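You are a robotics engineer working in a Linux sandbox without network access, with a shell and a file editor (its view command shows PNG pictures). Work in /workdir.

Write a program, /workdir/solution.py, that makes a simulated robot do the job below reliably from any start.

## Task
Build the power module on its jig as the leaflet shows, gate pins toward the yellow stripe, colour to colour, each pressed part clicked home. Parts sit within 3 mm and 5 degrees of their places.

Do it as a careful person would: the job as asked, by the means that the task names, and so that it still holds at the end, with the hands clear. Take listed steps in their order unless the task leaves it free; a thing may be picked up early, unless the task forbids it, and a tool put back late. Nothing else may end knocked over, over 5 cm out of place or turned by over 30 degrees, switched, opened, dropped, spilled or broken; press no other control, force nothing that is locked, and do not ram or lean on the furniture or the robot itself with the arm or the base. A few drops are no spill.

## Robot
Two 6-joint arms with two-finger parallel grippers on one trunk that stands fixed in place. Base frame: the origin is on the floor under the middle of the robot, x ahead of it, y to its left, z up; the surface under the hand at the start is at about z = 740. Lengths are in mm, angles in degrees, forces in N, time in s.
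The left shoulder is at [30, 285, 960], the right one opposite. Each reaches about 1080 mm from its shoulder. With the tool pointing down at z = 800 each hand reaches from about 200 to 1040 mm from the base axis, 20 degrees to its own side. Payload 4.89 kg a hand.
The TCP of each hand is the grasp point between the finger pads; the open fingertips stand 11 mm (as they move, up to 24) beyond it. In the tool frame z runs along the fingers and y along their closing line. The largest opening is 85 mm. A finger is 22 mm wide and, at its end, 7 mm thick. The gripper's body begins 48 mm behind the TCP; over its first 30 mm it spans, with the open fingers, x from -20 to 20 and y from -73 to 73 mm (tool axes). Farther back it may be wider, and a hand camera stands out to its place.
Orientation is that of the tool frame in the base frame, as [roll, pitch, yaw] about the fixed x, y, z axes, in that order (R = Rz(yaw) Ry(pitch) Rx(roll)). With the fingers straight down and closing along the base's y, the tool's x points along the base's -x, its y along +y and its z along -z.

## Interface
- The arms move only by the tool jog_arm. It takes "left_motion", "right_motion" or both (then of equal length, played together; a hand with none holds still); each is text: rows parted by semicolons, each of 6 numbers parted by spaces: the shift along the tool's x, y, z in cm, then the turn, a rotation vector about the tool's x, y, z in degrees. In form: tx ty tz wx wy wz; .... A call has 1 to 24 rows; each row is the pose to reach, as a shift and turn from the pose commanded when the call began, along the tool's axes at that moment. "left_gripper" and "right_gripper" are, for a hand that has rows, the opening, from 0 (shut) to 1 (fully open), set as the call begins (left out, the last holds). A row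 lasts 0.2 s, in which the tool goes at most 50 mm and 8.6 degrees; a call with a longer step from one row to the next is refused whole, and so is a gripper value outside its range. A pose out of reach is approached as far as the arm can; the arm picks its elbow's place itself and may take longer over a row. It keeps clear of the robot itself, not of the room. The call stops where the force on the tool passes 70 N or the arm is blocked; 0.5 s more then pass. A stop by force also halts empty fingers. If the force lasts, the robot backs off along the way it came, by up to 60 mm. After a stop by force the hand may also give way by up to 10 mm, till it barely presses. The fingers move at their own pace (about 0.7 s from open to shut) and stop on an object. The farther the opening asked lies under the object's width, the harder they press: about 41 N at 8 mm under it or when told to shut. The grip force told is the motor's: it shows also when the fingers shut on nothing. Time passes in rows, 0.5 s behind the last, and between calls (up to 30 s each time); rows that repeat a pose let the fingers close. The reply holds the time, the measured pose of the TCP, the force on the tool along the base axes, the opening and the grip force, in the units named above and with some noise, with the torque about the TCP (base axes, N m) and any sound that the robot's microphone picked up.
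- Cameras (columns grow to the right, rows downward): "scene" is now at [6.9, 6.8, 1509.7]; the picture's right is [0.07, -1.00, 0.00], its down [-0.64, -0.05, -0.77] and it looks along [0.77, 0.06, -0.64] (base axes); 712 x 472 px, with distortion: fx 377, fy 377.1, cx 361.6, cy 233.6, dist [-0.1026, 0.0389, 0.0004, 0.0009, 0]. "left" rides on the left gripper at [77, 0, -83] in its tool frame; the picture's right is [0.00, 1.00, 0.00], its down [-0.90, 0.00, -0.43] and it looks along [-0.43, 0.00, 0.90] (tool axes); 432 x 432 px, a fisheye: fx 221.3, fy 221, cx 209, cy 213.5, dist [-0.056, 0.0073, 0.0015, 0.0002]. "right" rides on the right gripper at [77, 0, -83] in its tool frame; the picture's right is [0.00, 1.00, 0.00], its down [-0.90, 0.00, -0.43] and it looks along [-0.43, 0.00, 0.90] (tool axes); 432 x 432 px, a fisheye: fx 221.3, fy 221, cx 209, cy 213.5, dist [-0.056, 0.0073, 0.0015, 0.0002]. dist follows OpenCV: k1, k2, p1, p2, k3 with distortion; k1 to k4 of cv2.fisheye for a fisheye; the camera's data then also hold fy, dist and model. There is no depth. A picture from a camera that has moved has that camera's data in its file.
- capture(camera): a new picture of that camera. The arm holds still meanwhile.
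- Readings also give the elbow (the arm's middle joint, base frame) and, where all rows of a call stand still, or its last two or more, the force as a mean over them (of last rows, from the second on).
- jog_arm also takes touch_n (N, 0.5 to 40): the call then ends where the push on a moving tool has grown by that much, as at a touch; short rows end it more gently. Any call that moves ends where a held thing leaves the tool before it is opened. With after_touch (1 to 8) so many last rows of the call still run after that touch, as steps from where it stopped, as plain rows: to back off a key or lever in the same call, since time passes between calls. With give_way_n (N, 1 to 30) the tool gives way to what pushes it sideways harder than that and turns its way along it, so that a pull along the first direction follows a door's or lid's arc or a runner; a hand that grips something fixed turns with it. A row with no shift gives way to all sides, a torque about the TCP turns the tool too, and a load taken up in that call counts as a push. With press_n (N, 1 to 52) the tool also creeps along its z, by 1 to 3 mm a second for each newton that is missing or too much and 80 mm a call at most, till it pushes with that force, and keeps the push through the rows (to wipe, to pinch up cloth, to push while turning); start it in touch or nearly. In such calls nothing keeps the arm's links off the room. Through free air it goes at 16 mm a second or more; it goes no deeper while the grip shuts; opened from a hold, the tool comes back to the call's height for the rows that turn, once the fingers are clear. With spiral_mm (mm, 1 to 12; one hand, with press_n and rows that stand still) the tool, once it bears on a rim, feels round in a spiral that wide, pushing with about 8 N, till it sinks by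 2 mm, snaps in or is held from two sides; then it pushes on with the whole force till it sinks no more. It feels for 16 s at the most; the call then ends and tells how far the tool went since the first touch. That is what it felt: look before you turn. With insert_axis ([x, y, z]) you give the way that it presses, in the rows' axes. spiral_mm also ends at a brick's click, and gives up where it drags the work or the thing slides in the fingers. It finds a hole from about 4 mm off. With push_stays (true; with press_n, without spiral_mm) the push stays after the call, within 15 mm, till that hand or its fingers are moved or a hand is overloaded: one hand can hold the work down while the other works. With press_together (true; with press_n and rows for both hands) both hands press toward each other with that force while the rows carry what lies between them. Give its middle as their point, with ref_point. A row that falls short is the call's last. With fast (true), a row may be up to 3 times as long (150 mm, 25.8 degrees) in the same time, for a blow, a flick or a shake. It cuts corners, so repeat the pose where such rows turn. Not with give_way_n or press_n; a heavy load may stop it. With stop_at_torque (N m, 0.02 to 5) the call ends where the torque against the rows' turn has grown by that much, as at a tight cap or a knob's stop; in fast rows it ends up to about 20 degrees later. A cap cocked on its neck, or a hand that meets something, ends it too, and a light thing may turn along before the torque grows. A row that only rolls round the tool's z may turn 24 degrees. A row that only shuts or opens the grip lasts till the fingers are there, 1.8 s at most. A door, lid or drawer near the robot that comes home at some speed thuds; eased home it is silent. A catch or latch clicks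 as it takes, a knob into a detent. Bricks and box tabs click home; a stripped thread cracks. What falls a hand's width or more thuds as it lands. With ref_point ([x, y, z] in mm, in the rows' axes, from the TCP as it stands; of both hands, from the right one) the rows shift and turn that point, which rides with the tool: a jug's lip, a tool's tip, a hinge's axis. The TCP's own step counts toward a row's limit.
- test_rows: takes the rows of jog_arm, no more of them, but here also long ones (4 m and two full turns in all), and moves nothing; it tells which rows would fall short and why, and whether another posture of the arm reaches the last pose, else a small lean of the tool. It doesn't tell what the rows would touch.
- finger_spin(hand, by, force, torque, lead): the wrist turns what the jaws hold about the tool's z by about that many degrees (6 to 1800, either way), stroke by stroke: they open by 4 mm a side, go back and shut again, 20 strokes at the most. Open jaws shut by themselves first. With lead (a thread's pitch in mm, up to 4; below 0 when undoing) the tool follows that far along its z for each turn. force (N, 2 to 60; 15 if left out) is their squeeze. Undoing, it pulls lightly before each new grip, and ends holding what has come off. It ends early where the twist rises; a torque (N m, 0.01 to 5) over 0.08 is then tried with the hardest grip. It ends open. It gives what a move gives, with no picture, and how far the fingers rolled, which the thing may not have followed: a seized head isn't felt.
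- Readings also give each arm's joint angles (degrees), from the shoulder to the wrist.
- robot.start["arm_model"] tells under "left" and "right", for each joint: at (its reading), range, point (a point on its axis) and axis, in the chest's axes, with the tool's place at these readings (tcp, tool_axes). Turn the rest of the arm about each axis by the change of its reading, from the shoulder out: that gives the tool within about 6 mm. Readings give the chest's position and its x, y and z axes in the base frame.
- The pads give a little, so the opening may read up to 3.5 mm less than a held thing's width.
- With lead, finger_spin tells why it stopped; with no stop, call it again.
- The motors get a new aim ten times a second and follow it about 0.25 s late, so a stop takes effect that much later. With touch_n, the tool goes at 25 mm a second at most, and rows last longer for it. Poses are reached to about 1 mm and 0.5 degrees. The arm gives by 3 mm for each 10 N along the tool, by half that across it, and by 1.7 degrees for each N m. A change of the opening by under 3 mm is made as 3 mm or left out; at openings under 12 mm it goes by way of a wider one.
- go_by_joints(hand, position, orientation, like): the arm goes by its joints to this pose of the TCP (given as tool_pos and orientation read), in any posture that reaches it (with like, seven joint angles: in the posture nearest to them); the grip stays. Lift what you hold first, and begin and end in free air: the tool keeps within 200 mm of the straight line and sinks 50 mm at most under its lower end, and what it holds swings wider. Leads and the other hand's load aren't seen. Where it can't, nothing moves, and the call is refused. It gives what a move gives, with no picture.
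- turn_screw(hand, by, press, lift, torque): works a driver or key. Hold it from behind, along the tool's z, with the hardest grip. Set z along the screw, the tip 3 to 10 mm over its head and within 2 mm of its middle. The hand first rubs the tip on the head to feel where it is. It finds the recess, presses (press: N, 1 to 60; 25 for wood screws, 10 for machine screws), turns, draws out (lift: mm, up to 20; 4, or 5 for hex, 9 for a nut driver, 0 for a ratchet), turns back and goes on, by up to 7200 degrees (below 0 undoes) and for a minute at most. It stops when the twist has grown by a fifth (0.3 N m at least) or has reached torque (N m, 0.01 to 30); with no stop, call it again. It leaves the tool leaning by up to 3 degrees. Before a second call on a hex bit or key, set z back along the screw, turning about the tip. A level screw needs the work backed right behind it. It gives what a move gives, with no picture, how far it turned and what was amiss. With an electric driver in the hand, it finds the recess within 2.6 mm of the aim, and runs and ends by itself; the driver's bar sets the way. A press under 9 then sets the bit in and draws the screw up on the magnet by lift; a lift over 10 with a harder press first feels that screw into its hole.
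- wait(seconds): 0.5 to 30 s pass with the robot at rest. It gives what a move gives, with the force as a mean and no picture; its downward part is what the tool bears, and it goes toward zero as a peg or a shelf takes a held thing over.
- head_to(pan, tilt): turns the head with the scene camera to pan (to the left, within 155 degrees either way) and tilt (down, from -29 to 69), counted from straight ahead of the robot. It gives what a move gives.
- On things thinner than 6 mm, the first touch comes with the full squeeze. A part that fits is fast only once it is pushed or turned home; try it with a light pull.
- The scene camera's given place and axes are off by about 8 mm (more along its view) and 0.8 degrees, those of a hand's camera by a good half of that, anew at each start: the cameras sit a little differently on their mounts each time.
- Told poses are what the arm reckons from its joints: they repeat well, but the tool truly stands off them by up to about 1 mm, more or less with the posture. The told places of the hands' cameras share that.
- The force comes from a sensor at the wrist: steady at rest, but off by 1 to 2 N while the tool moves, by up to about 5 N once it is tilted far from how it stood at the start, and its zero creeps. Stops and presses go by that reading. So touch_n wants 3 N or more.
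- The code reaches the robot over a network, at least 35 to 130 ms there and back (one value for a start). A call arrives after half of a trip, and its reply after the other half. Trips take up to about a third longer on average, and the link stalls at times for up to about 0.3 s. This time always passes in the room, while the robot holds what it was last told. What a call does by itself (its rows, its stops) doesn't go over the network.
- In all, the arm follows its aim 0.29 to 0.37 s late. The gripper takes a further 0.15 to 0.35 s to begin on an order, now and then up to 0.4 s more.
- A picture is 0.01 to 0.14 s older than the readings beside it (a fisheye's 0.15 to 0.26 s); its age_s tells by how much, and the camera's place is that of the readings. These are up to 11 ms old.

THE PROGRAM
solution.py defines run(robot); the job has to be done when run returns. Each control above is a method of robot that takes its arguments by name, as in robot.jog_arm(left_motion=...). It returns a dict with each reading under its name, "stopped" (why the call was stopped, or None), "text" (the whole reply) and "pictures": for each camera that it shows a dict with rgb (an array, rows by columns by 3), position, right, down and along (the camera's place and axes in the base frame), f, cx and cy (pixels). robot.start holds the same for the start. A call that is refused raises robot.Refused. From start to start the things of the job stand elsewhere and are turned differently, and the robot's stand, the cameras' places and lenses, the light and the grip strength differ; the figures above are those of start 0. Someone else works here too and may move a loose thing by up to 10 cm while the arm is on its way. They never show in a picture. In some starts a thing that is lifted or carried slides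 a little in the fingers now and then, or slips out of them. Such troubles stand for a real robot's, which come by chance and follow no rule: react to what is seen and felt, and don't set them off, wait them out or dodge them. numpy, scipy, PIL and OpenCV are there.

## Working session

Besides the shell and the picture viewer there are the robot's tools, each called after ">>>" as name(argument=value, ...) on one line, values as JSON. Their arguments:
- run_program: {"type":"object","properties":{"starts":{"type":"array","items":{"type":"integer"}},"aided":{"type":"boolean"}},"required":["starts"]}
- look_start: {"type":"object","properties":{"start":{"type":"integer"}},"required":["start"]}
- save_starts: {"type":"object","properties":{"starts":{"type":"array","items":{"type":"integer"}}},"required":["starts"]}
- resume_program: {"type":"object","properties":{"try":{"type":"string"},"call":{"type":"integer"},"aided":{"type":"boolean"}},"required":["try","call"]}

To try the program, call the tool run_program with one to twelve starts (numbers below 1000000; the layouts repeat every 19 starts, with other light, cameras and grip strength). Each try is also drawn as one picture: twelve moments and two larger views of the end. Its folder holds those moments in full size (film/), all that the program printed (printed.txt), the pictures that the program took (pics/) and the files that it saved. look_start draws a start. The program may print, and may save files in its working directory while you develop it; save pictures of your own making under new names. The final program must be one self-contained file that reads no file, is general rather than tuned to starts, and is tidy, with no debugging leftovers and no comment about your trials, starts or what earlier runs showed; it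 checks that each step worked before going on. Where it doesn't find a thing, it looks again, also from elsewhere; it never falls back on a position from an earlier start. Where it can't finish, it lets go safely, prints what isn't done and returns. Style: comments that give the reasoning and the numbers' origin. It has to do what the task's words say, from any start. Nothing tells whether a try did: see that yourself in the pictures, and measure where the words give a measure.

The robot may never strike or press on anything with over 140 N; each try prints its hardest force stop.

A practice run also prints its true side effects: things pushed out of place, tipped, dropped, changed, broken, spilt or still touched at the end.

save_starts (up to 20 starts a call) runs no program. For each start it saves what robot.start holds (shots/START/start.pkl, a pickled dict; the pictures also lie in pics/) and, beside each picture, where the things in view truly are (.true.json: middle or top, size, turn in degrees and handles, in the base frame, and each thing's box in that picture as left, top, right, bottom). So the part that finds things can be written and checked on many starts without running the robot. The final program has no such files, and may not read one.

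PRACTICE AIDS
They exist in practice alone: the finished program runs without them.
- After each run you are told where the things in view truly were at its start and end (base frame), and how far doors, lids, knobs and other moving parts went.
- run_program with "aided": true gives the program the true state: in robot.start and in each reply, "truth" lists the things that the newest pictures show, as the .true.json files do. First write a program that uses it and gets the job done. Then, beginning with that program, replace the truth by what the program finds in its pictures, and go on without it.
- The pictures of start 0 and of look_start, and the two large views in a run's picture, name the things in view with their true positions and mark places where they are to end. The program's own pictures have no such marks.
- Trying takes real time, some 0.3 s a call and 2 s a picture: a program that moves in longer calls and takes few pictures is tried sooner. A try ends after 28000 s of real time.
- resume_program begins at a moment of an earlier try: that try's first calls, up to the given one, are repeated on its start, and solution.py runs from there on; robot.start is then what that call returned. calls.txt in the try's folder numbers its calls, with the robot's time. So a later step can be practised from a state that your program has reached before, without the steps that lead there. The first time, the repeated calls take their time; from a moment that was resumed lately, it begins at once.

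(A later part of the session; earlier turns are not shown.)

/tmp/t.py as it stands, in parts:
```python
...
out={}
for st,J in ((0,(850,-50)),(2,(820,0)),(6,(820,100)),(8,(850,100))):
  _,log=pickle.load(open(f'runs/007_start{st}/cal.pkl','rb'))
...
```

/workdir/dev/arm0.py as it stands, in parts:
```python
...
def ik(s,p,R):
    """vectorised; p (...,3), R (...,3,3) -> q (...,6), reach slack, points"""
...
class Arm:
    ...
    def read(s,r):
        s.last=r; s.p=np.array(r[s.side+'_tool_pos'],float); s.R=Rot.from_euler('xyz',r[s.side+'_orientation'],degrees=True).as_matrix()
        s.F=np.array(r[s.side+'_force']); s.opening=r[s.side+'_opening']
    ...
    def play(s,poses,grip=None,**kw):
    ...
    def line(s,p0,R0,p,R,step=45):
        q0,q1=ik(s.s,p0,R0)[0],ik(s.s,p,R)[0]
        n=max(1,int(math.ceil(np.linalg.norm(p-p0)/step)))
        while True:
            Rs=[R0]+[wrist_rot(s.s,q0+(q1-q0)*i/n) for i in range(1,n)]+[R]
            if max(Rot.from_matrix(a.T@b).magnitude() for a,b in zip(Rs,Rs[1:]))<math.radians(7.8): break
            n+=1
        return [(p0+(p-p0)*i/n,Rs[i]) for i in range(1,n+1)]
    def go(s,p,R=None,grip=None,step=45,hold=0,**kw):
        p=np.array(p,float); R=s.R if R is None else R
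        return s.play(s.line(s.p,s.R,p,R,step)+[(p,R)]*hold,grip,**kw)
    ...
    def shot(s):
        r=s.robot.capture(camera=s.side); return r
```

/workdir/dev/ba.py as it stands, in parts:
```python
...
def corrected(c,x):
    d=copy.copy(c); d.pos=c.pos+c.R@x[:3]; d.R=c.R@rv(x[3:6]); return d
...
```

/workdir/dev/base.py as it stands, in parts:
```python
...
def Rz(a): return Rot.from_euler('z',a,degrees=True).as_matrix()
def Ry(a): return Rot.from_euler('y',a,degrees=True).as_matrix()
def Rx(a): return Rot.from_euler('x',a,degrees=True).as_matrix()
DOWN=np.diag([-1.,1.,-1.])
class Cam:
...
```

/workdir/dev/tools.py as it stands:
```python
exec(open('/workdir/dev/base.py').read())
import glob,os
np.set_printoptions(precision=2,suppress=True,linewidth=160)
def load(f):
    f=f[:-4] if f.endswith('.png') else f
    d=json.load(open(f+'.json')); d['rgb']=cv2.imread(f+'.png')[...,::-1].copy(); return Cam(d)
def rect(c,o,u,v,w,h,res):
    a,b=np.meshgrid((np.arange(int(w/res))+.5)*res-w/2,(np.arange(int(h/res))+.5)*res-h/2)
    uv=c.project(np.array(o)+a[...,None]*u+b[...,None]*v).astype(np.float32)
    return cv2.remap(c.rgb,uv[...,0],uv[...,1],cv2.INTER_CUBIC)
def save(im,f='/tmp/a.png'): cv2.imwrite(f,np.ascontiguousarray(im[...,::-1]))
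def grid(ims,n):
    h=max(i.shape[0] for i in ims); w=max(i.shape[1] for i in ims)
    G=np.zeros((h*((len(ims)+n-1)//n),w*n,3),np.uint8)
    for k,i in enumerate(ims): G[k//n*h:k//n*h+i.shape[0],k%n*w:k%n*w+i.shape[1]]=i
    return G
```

View /tmp/a.png

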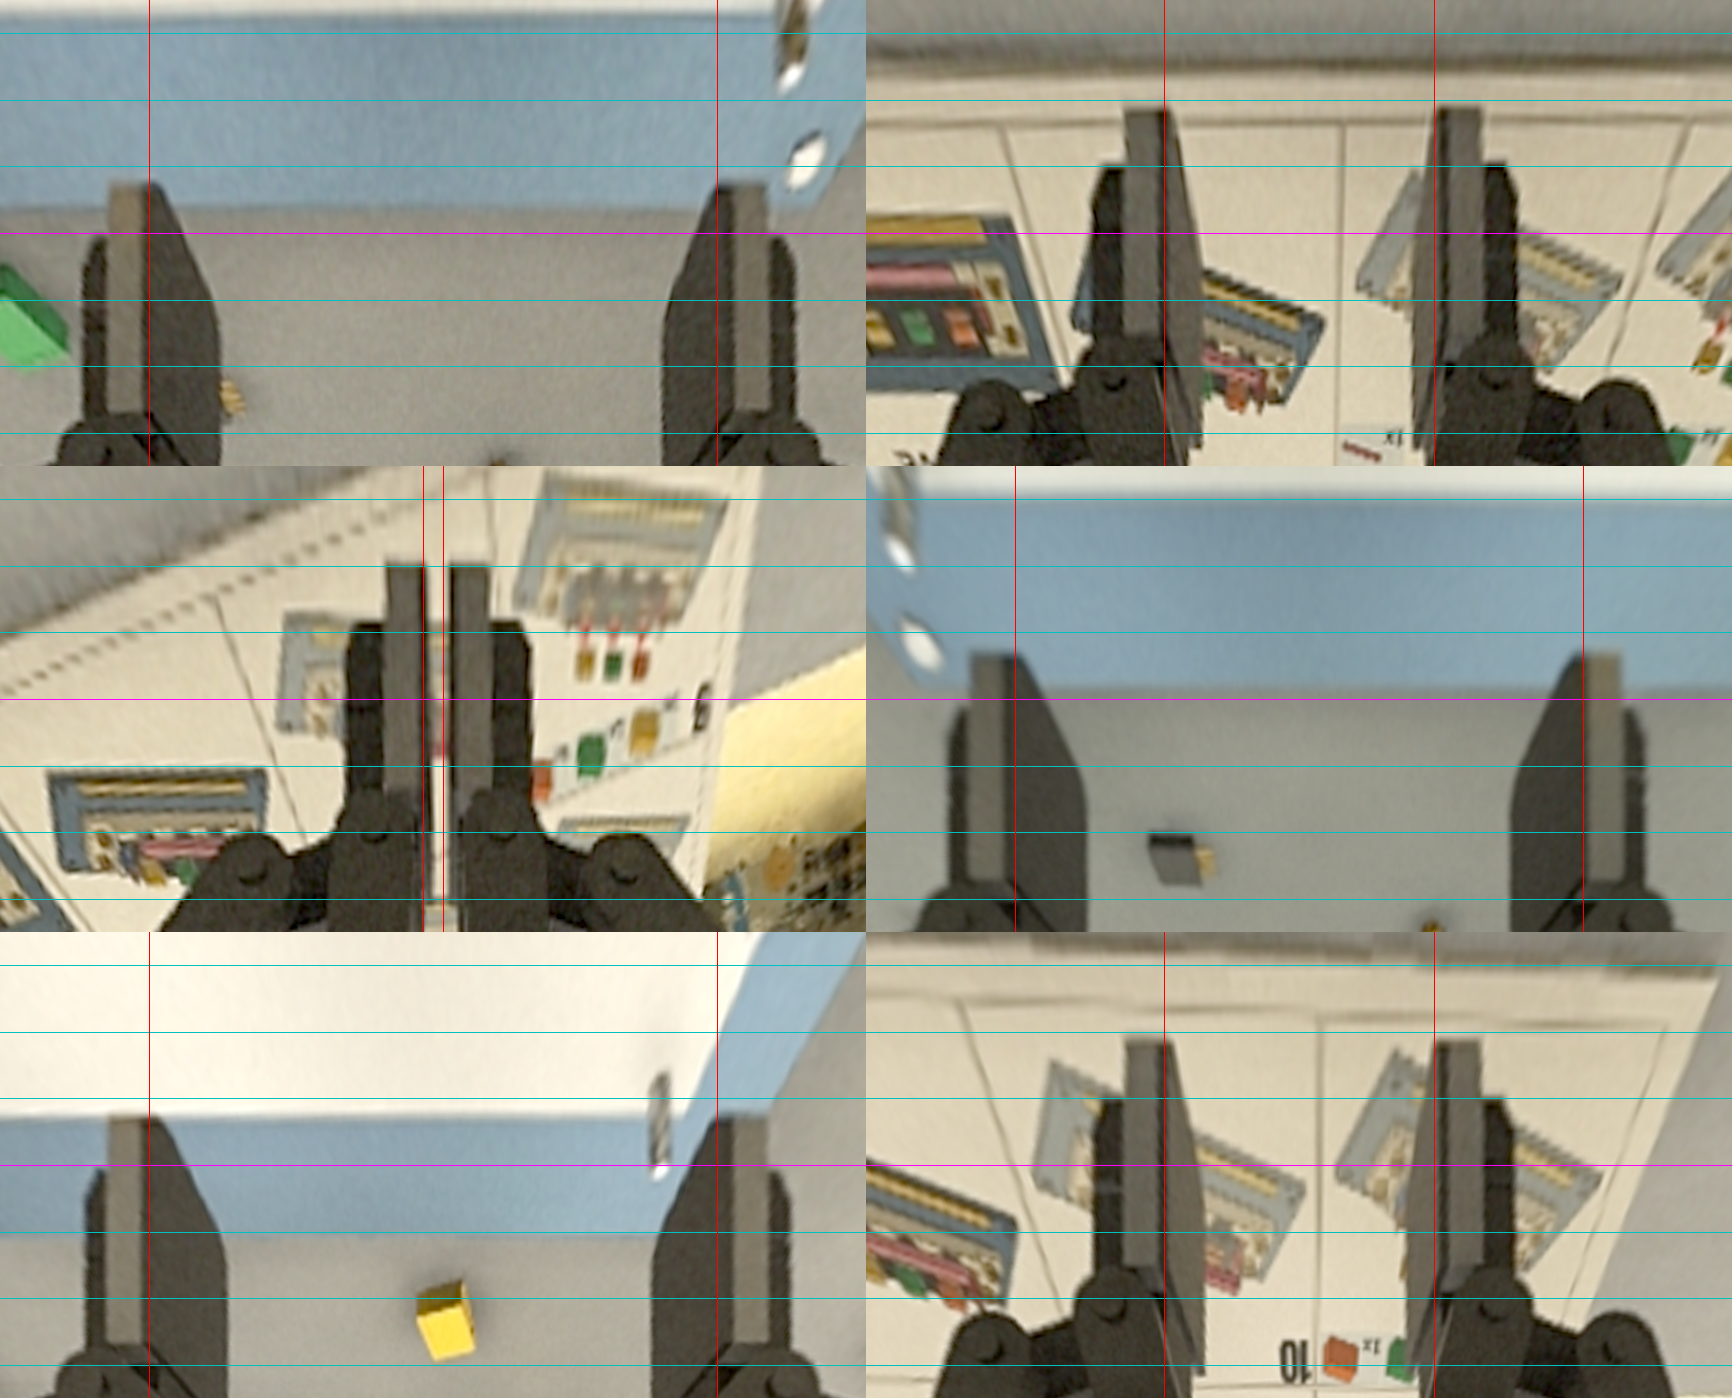

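```bash
cd /workdir; sed -i 's/((0,(850,-50)),(2,(820,0)),(6,(820,100)),(8,(850,100)))/((0,(820,-50)),(2,(820,0)),(6,(820,100)),(8,(820,100)))/' /tmp/t.py; python3 /tmp/t.py | grep -v rms; cat > dev/meas.py <<'EOF'
exec(open('/workdir/dev/ba.py').read())
CAL=pickle.load(open('/workdir/dev/cal.pkl','rb'))
fs=sorted(f for f in glob.glob('/workdir/runs/005_start0/pics/*.png') if '000_' not in f)
N=dict(zip('frame_l frame_m frame_r frame_ob base_l base_r base_ob sub sub_ob sub_ob2 jig_l jig_r jig_m jig_ob bush cover cover_ob blue blue2 cover_ob2 cover_ob3 head head_ob head_ob2 bar bar_ob bar_ob2 lid lid_ob'.split(),fs))
def cam(n): return corrected(load(N[n]),CAL[0,'left' if 'left' in N[n] else 'right'])
X=np.array([1.,0,0]);Y=np.array([0,1.,0]);Z=np.array([0,0,1.])
def gridded(c,o,u,v,w,h,res,name=''):
    im=np.ascontiguousarray(rect(c,o,u,-v,w,h,res)); ov=im.copy()
    for a in range(-int(w/2)//5*5,int(w/2)+1,5):
        x=int(round((a+w/2)/res-.5)); cv2.line(ov,(x,0),(x,im.shape[0]),(255,0,255) if a==0 else (0,255,255),1)
        if a%10==0: cv2.putText(im,str(a),(x-8,12),0,.4,(255,255,255),1)
    for a in range(-int(h/2)//5*5,int(h/2)+1,5):
        y=int(round((h/2-a)/res-.5)); cv2.line(ov,(0,y),(im.shape[1],y),(255,0,255) if a==0 else (0,255,255),1)
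        if a%10==0: cv2.putText(im,str(a),(0,y+4),0,.4,(255,255,255),1)
    cv2.putText(im,name,(30,32),0,.6,(255,255,0),2)
    return cv2.addWeighted(im,.7,ov,.3,0)
EOF
cat > /tmp/t2.py <<'EOF'
exec(open('dev/meas.py').read())
R=Rz(96); o=np.array([813,197,758.])
ims=[gridded(cam('frame_m'),o,R@X,R@Y,210,70,.125,'frame z18')]
ims.append(np.hstack([gridded(cam('frame_r'),o-80*R@X-[0,0,6],R@X,R@Y,70,70,.125,'x-80 z12'),gridded(cam('frame_l'),o+80*R@X-[0,0,6],R@X,R@Y,70,70,.125,'x+80 z12'),gridded(cam('frame_ob'),o+70*R@X+29.5*R@Y-[0,0,18],-R@X,Z,70,70,.125,'side')]))
R=Rz(-126); o=np.array([890,-351,758.])
ims.append(np.hstack([gridded(cam('lid'),o,R@X,R@Y,140,70,.125,'lid'),gridded(cam('base_r'),np.array([913,289,757])+80*Rz(-87)@X,Rz(-87)@X,Rz(-87)@Y,70,70,.125,'base x+80')]))
save(grid(ims,1))
EOF
python3 /tmp/t2.py
```

```text
0 left [  2.81  -2.02 -10.25  -0.16  -0.08  -0.19 819.67 -50.43 740.   -90.02 193.64  41.56  17.74 -48.05 190.15  12.25  10.35] med 0.147 1064
0 right [  1.43   2.88   3.08   0.18   0.11  -0.15 819.64 -49.98 740.   -89.97 194.19  41.8   17.87 -48.15 190.64  12.56  10.41] med 0.102 999
2 left [  1.91   2.78   5.47   0.03   0.33  -0.29 820.29   0.34 740.   -90.   194.3   41.74  17.15 -48.2  190.54  12.39   9.88] med 0.14 1052
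2 right [ -5.35  -0.33   2.61  -0.1    0.27   0.23 820.1   -0.08 740.   -90.12 193.71  41.72  18.82 -48.06 190.22  12.39  11.41] med 0.15 1090
6 left [  1.5    5.15  -1.5    0.05   0.33  -0.28 819.86 100.23 740.   -89.82 194.64  42.1   17.34 -48.19 190.77  12.67  10.08] med 0.117 1117
6 right [ -0.03   0.36  -1.76  -0.39  -0.33   0.4  820.15 100.3  740.   -89.82 194.26  41.8   17.16 -48.18 190.69  12.39   9.76] med 0.134 1133
8 left [  1.45   3.21  -7.39   0.03  -0.21   0.14 824.94 106.29 740.   -90.16 202.16  47.49  10.25 -48.97 193.41  10.29   3.57] med 0.157 220
8 right [ -2.4    1.     0.79  -0.39  -0.18   0.19 832.1   99.63 740.   -90.32 192.55  34.89   8.25 -53.55 198.52  12.86   7.7 ] med 0.185 296
```

View /tmp/a.png

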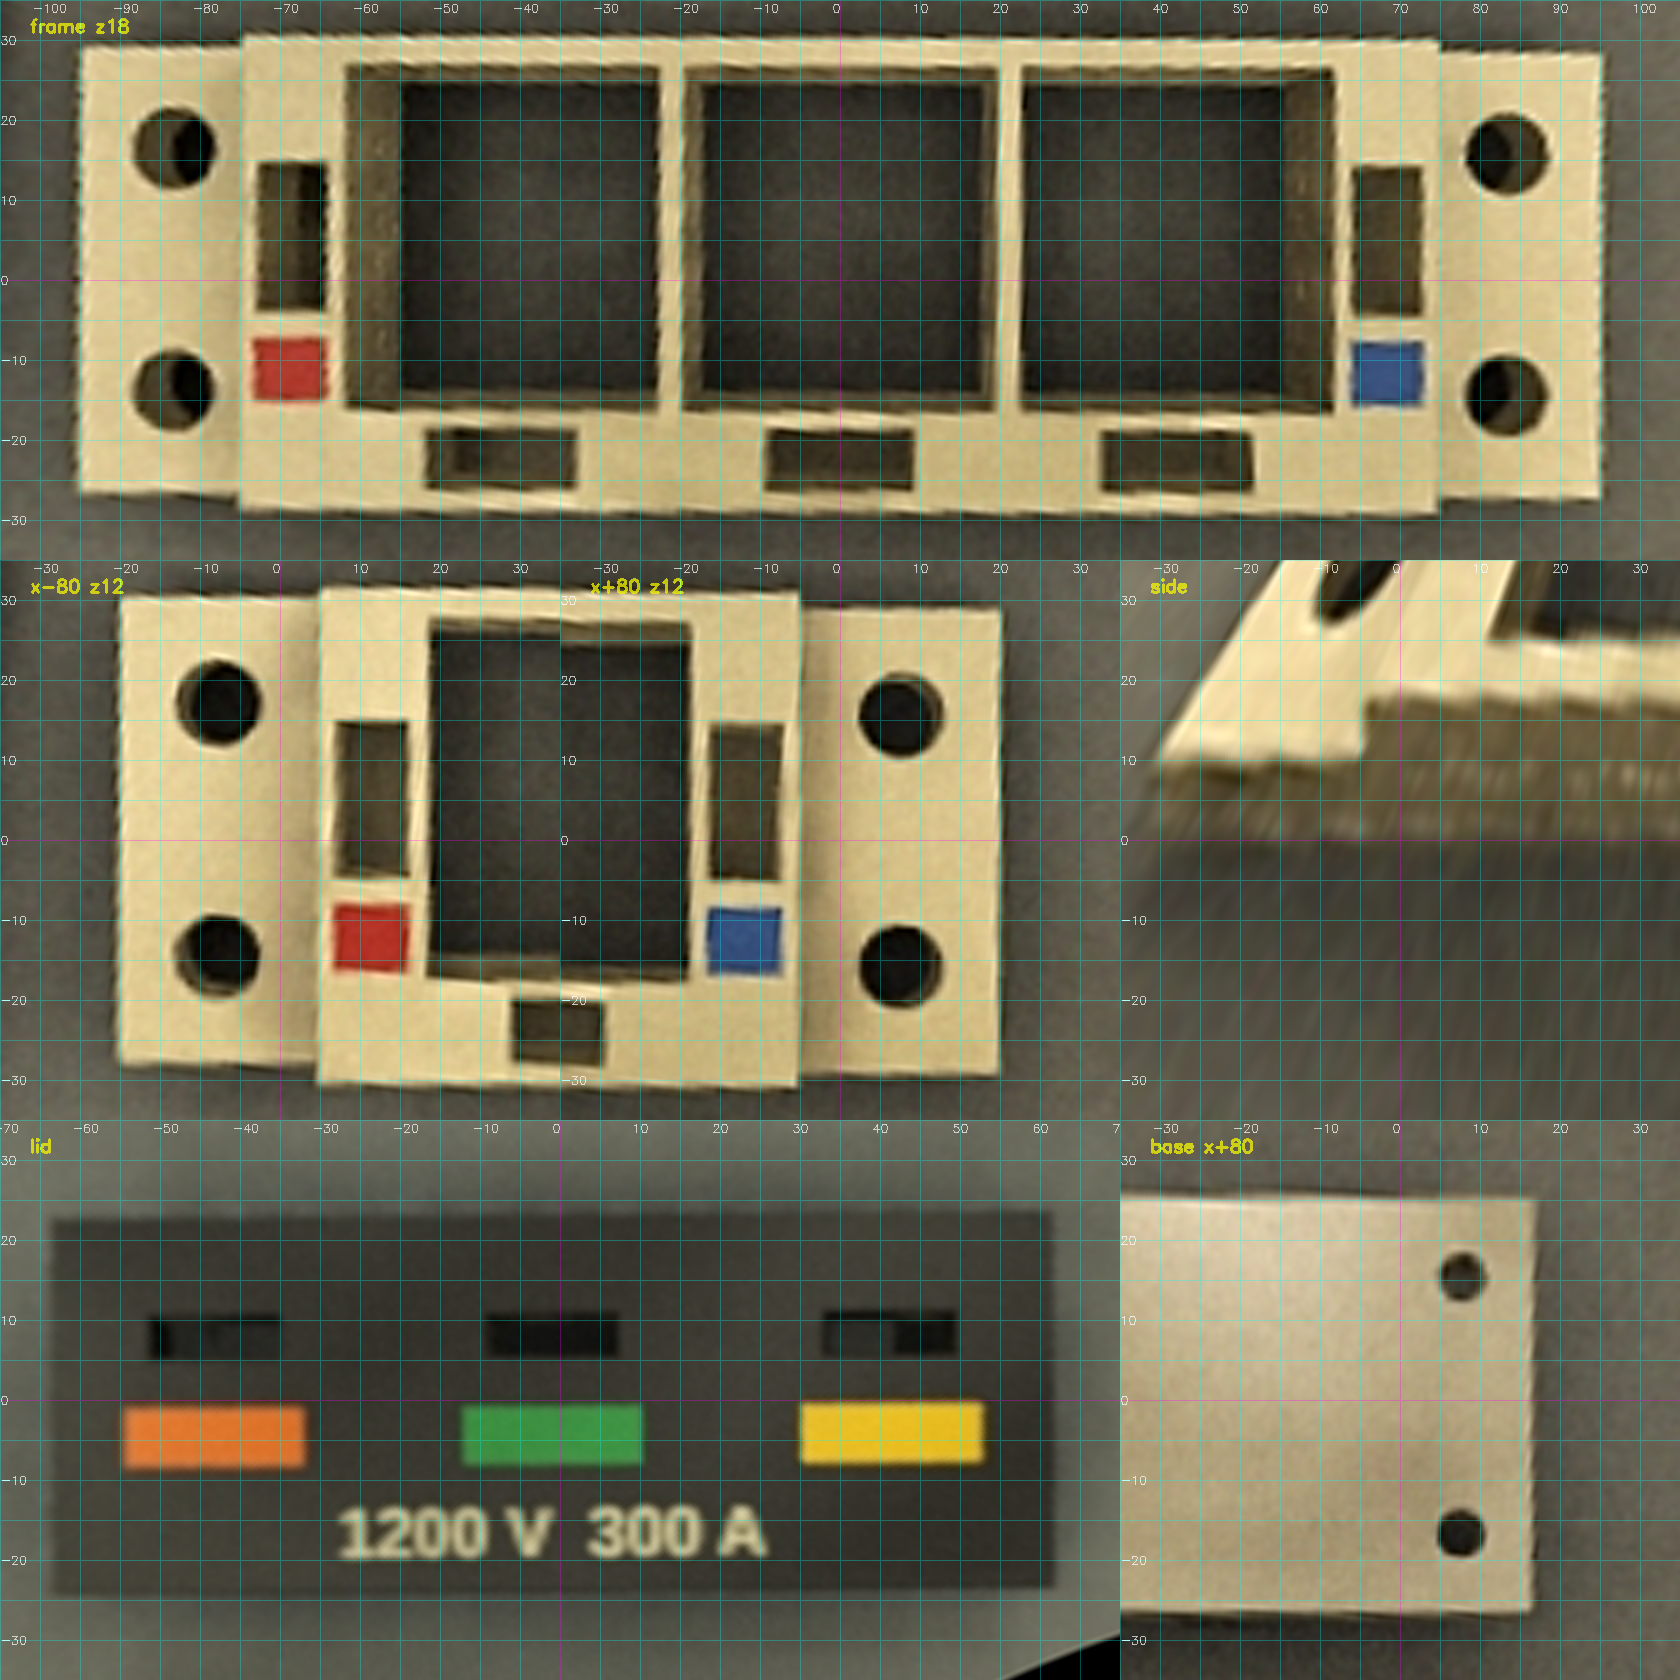

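```bash
cd /workdir; cat > /tmp/t2.py <<'EOF'
exec(open('dev/meas.py').read())
ims=[]
def g(n,o,u,v,name,w=52): ims.append(gridded(cam(n),np.array(o,float),u,v,w,w,.125,name))
R=Rz(170); g('sub',[683,438,741.5],R@X,R@Y,'sub z1.5'); g('sub',[683,438,777],R@X,R@Y,'sub z37'); g('sub_ob2',np.array([683,438,760])+R@[0,11.5,0],R@X,Z,'lug face y11.5 z20'); g('sub_ob',np.array([683,438,760])+R@[7,0,0],R@Y,Z,'lug side x7 z20')
R=Rz(-27); g('bush',[686,-175,746.7],R@X,R@Y,'bush'); 
R=Rz(-156); g('cover',[690,-240,751],R@X,R@Y,'cover z11')
R=Rz(-7); g('head',[627,-441,747],R@X,R@Y,'head z7');g('head',[627,-441,743.5],R@X,R@Y,'head z3.5')
R=Rz(-75); g('blue2',np.array([698,-300,760])+R@[4,0,0],R@Y,Z,'term x4 z20'); g('cover_ob',np.array([698,-300,760])+R@[1,0,0],R@Y,Z,'term x1 z20'); g('blue',[698,-300,778],R@X,R@Y,'term z38');g('blue',[698,-300,766],R@X,R@Y,'term z26')
g('jig_ob',[804,-50-88,765],Y,Z,'pin'); g('jig_ob',[836,-50+88,765],Y,Z,'pin');g('jig_r',[836,-50-88,758],-Y,X,'pin z758');g('jig_r',[865,-50-110,750],-Y,X,'corner (110,45)')
save(grid(ims,4))
ims=[]
R=Rz(-15)
ims.append(gridded(cam('bar'),np.array([785,-478,751.]),R@X,R@Y,170,50,.125,'bar'))
ims.append(gridded(cam('jig_m'),np.array([820,-50,750.]),-Y,X,270,130,.2,'jig'))
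save(grid(ims,1),'/tmp/b.png')
EOF
python3 /tmp/t2.py
```

```text
(no output)
```

View /tmp/a.png

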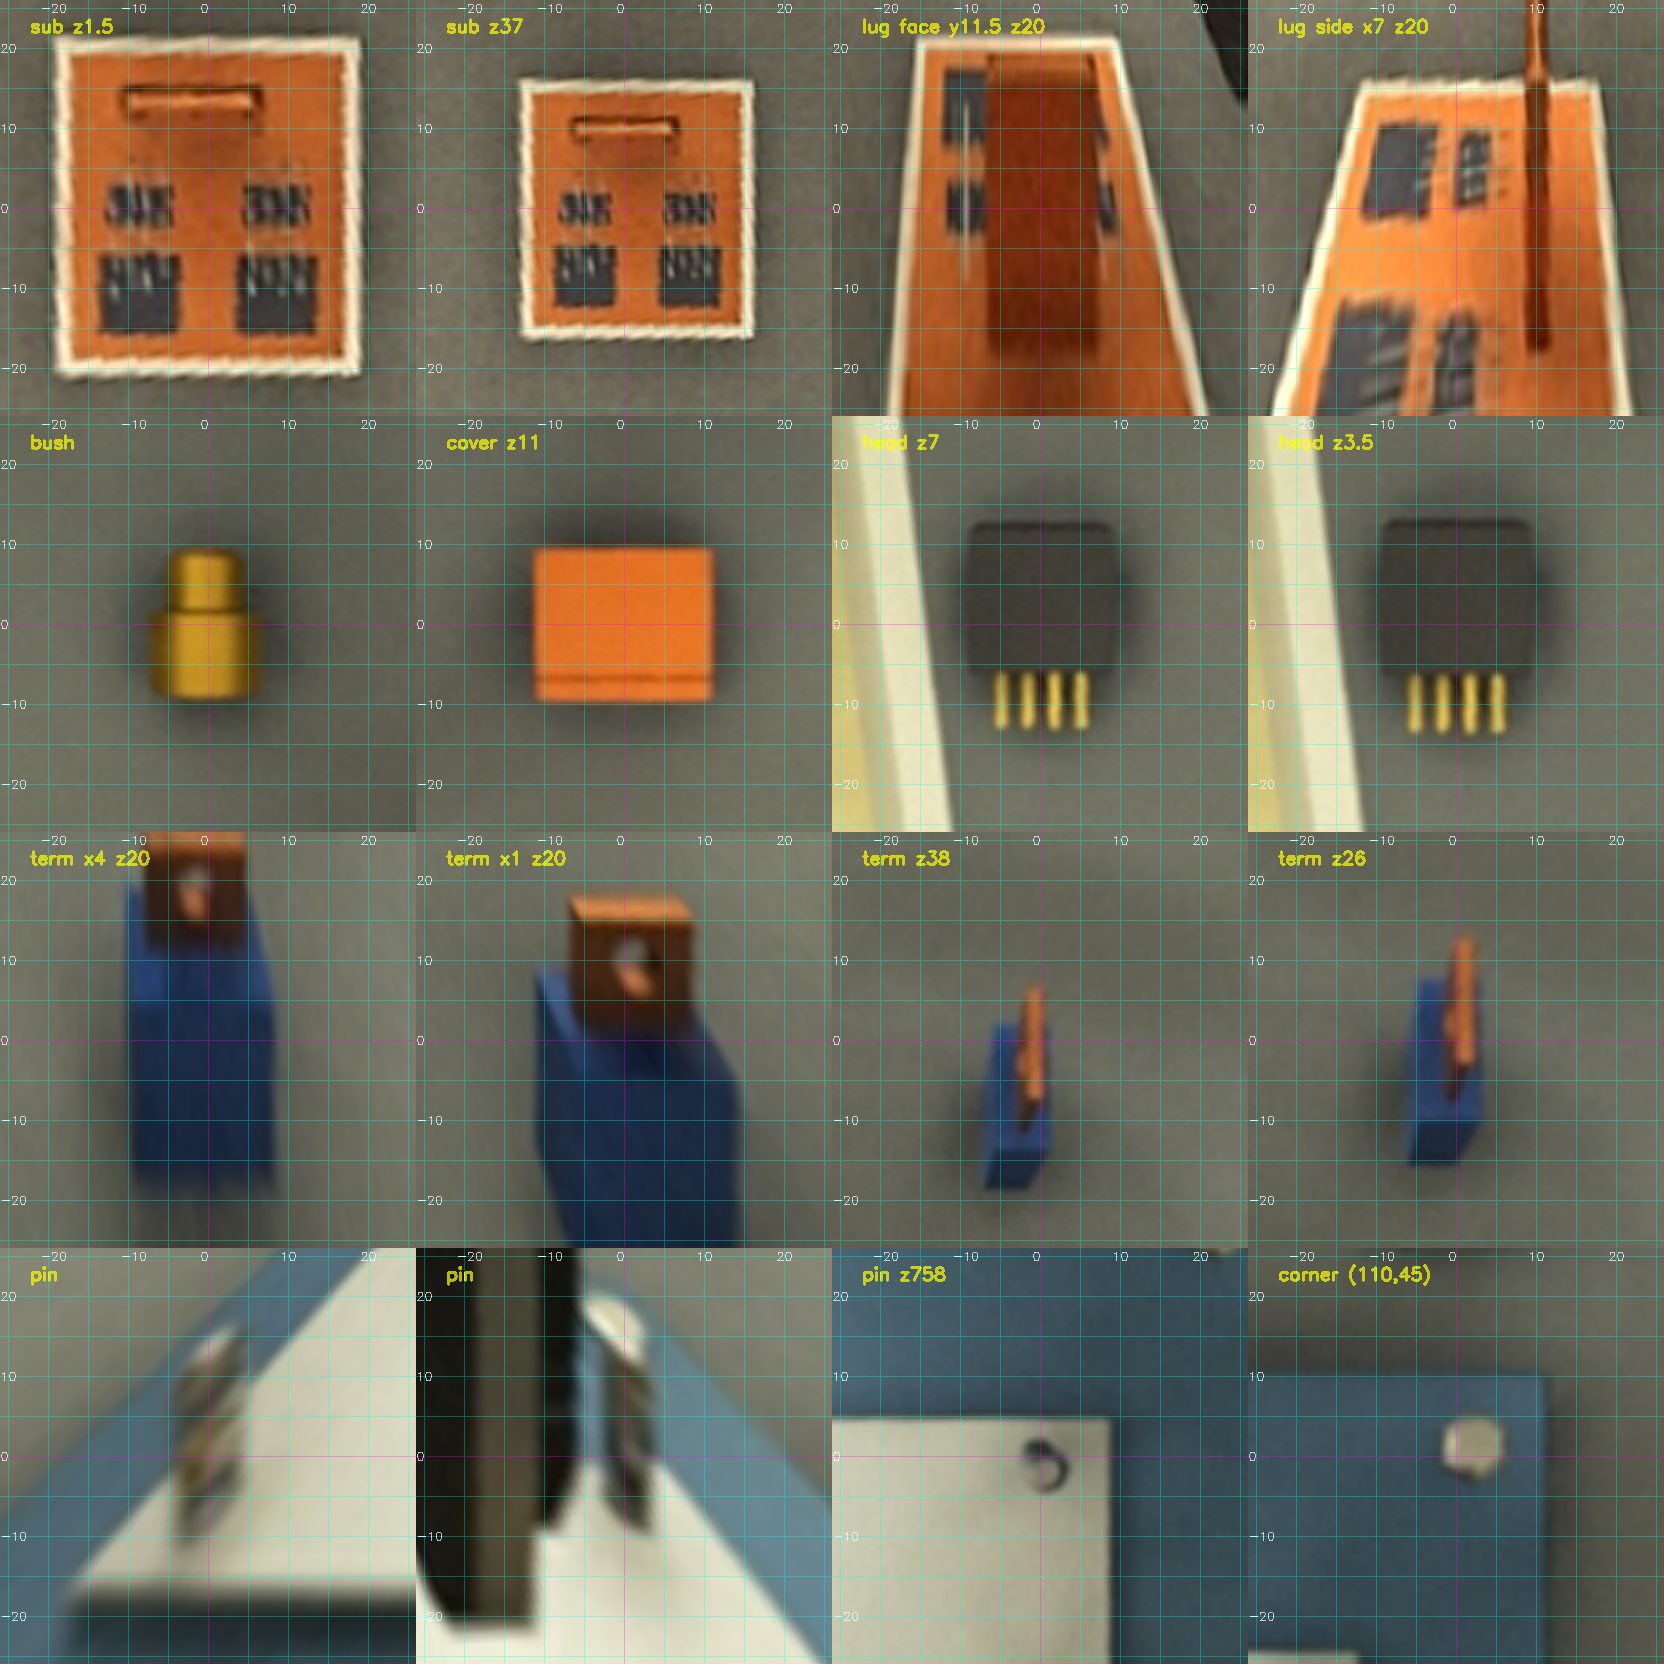

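View /tmp/b.png

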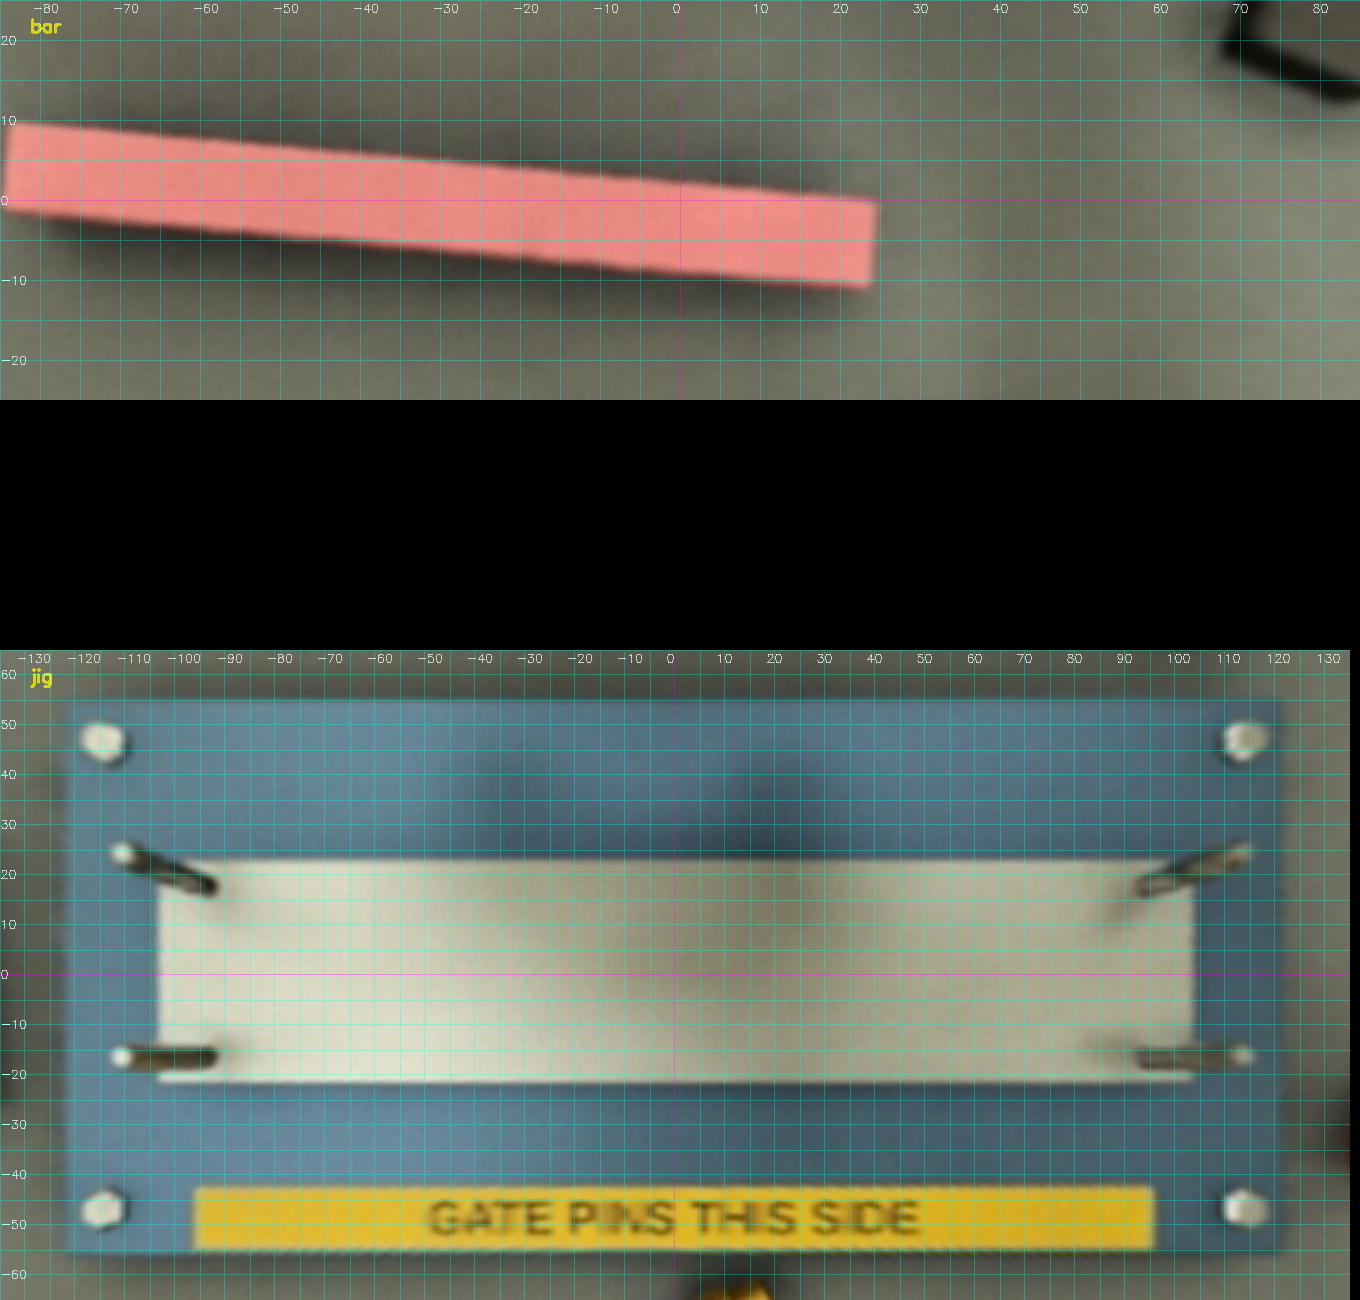

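```bash
cd /workdir
cat > dev/ex4.py <<'EOF'
def run(robot):
    L,Rr=Arm(robot,'left'),Arm(robot,'right')
    L.go([600,450,1000],DOWN); Rr.go([600,-450,1000],DOWN)
    log=[]
    Rr.go([650,-100,950],DOWN)
    R=Rx(-62)@Rz(-90)@DOWN
    R=Rx(-115)@Rz(-90)@DOWN
    R=Rx(-65)@Rz(90)@DOWN
    print(R, ik(1,np.array([650,60,960.]),R))
    L.go([650,250,1000],R); L.go([650,70,1075],R)
    for yaw,g in ((0,85),(0,20),(90,20),(90,85),(-90,20)):
        t=Rr.go([650,-100,1030],Rz(yaw)@DOWN,grip=g,hold=5); r=L.shot(); log.append((r['pictures']['left'],t))
    Rr.go([650,-100,950],DOWN)
    L.go([650,250,1000]); L.go([600,450,1000],DOWN)
    pickle.dump(log,open('hand.pkl','wb'))
    for arm,xy in ((L,[740,570]),(Rr,[720,-590])):
      for g,R in ((85,DOWN),(20,DOWN),(0,DOWN),(20,Ry(-30)@DOWN),(20,Ry(30)@DOWN),(20,Ry(-40)@DOWN),(20,Ry(-47)@DOWN),(20,Ry(50)@DOWN)):
        arm.go([*xy,830],R,grip=g,hold=3); arm.go([*xy,772],R)
        p=arm.p.copy()
        r=arm.play([(p-[0,0,1.2*i],R) for i in range(1,25)],touch_n=3)
        r2=robot.wait(seconds=.5); arm.read(r2)
        print(arm.side,g,Rot.from_matrix(R@DOWN).as_rotvec(degrees=True).round(),arm.p,r2[arm.side+'_force'],r2[arm.side+'_moment'],arm.opening)
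        arm.go([*xy,800],R)
      arm.go([*xy,900],DOWN)
    print(r['text'])
EOF
cat dev/base.py dev/arm0.py dev/ex4.py | sed "s/print('STOPPED'.*; break/print('S',r['stopped']); break/" > solution.py
```

```text
(no output)
```

>>> run_program(starts=[0])

```text
start 0: the program ran to its end; ended at 178 s after 101 calls; force stops 0; side effects: none; picture: runs/008_start0/film.png
truly, at the start (base frame, mm): module baseplate middle [913.0, 289.0, 754.0], turned -87.0 degrees; case frame middle [813.0, 197.0, 749.0], turned 96.0 degrees; die substrate middle [683.0, 438.0, 758.0], turned 170.0 degrees; die substrate middle [722.0, 284.0, 758.0], turned -38.0 degrees; die substrate middle [668.0, -7.0, 758.0], turned 166.0 degrees; corner bushing middle [751.0, -63.0, 747.0], turned -153.0 degrees; corner bushing middle [686.0, -175.0, 747.0], turned -27.0 degrees; corner bushing middle [978.0, -259.0, 747.0], turned 71.0 degrees; gate pin header middle [935.0, -116.0, 743.0], turned 177.0 degrees; gate pin header middle [627.0, -441.0, 743.0], turned -7.0 degrees; gate pin header middle [880.0, -479.0, 743.0], turned 52.0 degrees; red supply terminal middle [788.0, -199.0, 759.0], turned -103.0 degrees; blue supply terminal middle [698.0, -300.0, 759.0], turned -75.0 degrees; module lid middle [890.0, -351.0, 755.0], turned -126.0 degrees; orange lug cover middle [690.0, -240.0, 745.0], turned -156.0 degrees; green lug cover middle [906.0, -163.0, 745.0], turned 105.0 degrees
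truly, at the end (base frame, mm): module baseplate middle [913.0, 289.0, 754.0], turned -87.0 degrees; case frame middle [813.0, 197.0, 749.0], turned 96.0 degrees; die substrate middle [683.0, 438.0, 758.0], turned 170.0 degrees; die substrate middle [722.0, 284.0, 758.0], turned -38.0 degrees; die substrate middle [668.0, -7.0, 758.0], turned 166.0 degrees; corner bushing middle [751.0, -63.0, 747.0], turned -153.0 degrees; corner bushing middle [686.0, -175.0, 747.0], turned -27.0 degrees; corner bushing middle [976.0, 0.0, 747.0], turned 111.0 degrees; corner bushing middle [978.0, -259.0, 747.0], turned 71.0 degrees; gate pin header middle [935.0, -116.0, 743.0], turned 177.0 degrees; gate pin header middle [627.0, -441.0, 743.0], turned -7.0 degrees; gate pin header middle [880.0, -479.0, 743.0], turned 52.0 degrees; red supply terminal middle [788.0, -199.0, 759.0], turned -103.0 degrees; blue supply terminal middle [698.0, -300.0, 759.0], turned -75.0 degrees; module lid middle [890.0, -351.0, 755.0], turned -126.0 degrees; orange lug cover middle [690.0, -240.0, 745.0], turned -156.0 degrees
-0.4, 0.1, 0.4] [-0.04, -0.07, 0.02] 20.3
S stopped in row 9 (right hand): the force on the tool changed by as much as was asked; the commanded pose now lies on the row's line, as far along as the tool got
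right 0 [0. 0. 0.] [ 720.3 -589.9  764.2] [-0.1, 0.2, 0.1] [-0.02, -0.02, 0.01] 0.0
S stopped in row 7 (right hand): the force on the tool changed by as much as was asked; the commanded pose now lies on the row's line, as far along as the tool got
right 20 [  0. -30.   0.] [ 720.4 -589.8  766.6] [-2.9, -0.6, -0.8] [0.03, -0.43, 0.03] 19.9
S stopped in row 7 (right hand): the force on the tool changed by as much as was asked; the commanded pose now lies on the row's line, as far along as the tool got
right 20 [ 0. 30.  0.] [ 719.9 -589.8  766.5] [1.9, 1.4, 0.7] [-0.13, 0.19, 0.13] 19.9
S stopped in row 8 (right hand): the force on the tool changed by as much as was asked; the commanded pose now lies on the row's line, as far along as the tool got
right 20 [  0. -40.   0.] [ 719.9 -590.3  765.6] [-4.0, -1.1, -1.2] [0.05, -0.57, 0.09] 19.9
S stopped in row 9 (right hand): the force on the tool changed by as much as was asked; the commanded pose now lies on the row's line, as far along as the tool got
right 20 [  0. -47.   0.] [ 720.2 -590.8  764.5] [-4.2, -1.2, -1.2] [0.02, -0.59, 0.1] 19.9
S stopped in row 10 (right hand): the force on the tool changed by as much as was asked; the commanded pose now lies on the row's line, as far along as the tool got
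right 20 [ 0. 50.  0.] [ 719.8 -590.6  764.1] [2.4, 2.2, 0.4] [-0.13, 0.2, 0.28] 19.9
time: 173.4
left_tool_pos: [739.9, 570.5, 900.5]
left_orientation: [-179.9, 0.0, -179.8]
left_force: [0.0, -0.7, -0.1]
left_moment: [0.1, -0.01, -0.02]
left_opening: 19.9
left_finger_force: 0.0
left_joint angles: [-23.6, 33.1, 0.0, 83.2, 116.3, 89.9, -23.4]
left_elbow: [274.9, 505.9, 1316.0]
right_tool_pos: [719.8, -590.6, 764.1]
right_orientation: [-179.7, -50.0, 179.5]
right_force: [2.6, 2.1, 0.8]
right_moment: [-0.13, 0.22, 0.28]
right_opening: 19.9
right_finger_force: 0.1
right_joint angles: [-20.4, 72.3, 0.0, 31.8, 55.9, 105.4, -13.1]
right_elbow: [441.9, -554.0, 1088.9]
right joints allow a turn about the tool's z of: [180.0, -160.0]
chest position: [0.1, -0.0, 959.9]
chest axes: [[1.0, 0.0, 0.0], [0.0, 1.0, 0.0], [0.0, 0.0, 1.0]]
head pan, tilt: [4.2, 39.9]
stopped in row 10 (right hand): the force on the tool changed by as much as was asked; the commanded pose now lies on the row's line, as far along as the tool got
```

```bash
cd /workdir; grep -E "^(left|right) [0-9]" runs/008_start0/printed.txt | cut -c1-75; cat > /tmp/t2.py <<'EOF'
exec(open('dev/meas.py').read())
log=pickle.load(open('runs/008_start0/hand.pkl','rb')); ims=[]
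for p,t in log:
    c=corrected(Cam(p),CAL[0,'left']); R=Rot.from_euler('xyz',t['right_orientation'],degrees=True).as_matrix(); o=np.array(t['right_tool_pos'])
    q=R.T@(c.pos-o); print(q)
    u=R@X if abs(q[1])>abs(q[0]) else R@Y
    im=gridded(c,o-50*R@Z,u,-R@Z,220,180,.33,str(t['right_opening'])); ims.append((255*(im/255.)**.7).astype(np.uint8))
ims.append(cv2.resize(c.rgb,None,fx=1.25,fy=1.25))
save(grid(ims,3))
EOF
python3 /tmp/t2.py
```

```text
left 85 [0. 0. 0.] [740.3 569.9 750.9] [-0.2, -0.1, -0.1] [0.0, -0.01, 0.01
left 20 [0. 0. 0.] [739.9 569.6 764.2] [-0.3, 0.4, -0.1] [-0.06, -0.03, 0.0
left 0 [0. 0. 0.] [739.8 570.6 764. ] [-0.2, -0.2, 0.0] [0.02, -0.03, 0.0] 
left 20 [  0. -30.   0.] [740.6 569.7 766.6] [-0.3, -1.6, 0.8] [0.19, 0.05,
left 20 [ 0. 30.  0.] [739.9 570.2 766.6] [-2.0, 1.7, -0.8] [-0.21, -0.2, 0
left 20 [  0. -40.   0.] [739.9 569.7 765.9] [-0.2, -2.8, 1.2] [0.29, 0.09,
left 20 [  0. -47.   0.] [740.7 569.3 764.7] [-0.3, -2.8, 1.4] [0.25, 0.16,
left 20 [ 0. 50.  0.] [740.3 569.8 763.9] [-3.7, 3.4, -1.7] [-0.28, -0.18, 
right 85 [0. 0. 0.] [ 720.1 -590.4  751.1] [-0.1, 0.1, 0.2] [-0.02, -0.03, 
right 20 [0. 0. 0.] [ 720.2 -589.4  764.4] [-0.4, 0.1, 0.4] [-0.04, -0.07, 
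right 0 [0. 0. 0.] [ 720.3 -589.9  764.2] [-0.1, 0.2, 0.1] [-0.02, -0.02, 0
right 20 [  0. -30.   0.] [ 720.4 -589.8  766.6] [-2.9, -0.6, -0.8] [0.03, 
right 20 [ 0. 30.  0.] [ 719.9 -589.8  766.5] [1.9, 1.4, 0.7] [-0.13, 0.19,
right 20 [  0. -40.   0.] [ 719.9 -590.3  765.6] [-4.0, -1.1, -1.2] [0.05, 
right 20 [  0. -47.   0.] [ 720.2 -590.8  764.5] [-4.2, -1.2, -1.2] [0.02, 
right 20 [ 0. 50.  0.] [ 719.8 -590.6  764.1] [2.4, 2.2, 0.4] [-0.13, 0.2, 
[   2.8   216.51 -158.56]
[   2.8   216.41 -158.56]
[-217.95    3.48 -157.7 ]
[-217.25    3.48 -157.6 ]
[ 217.89   -2.19 -158.3 ]
```

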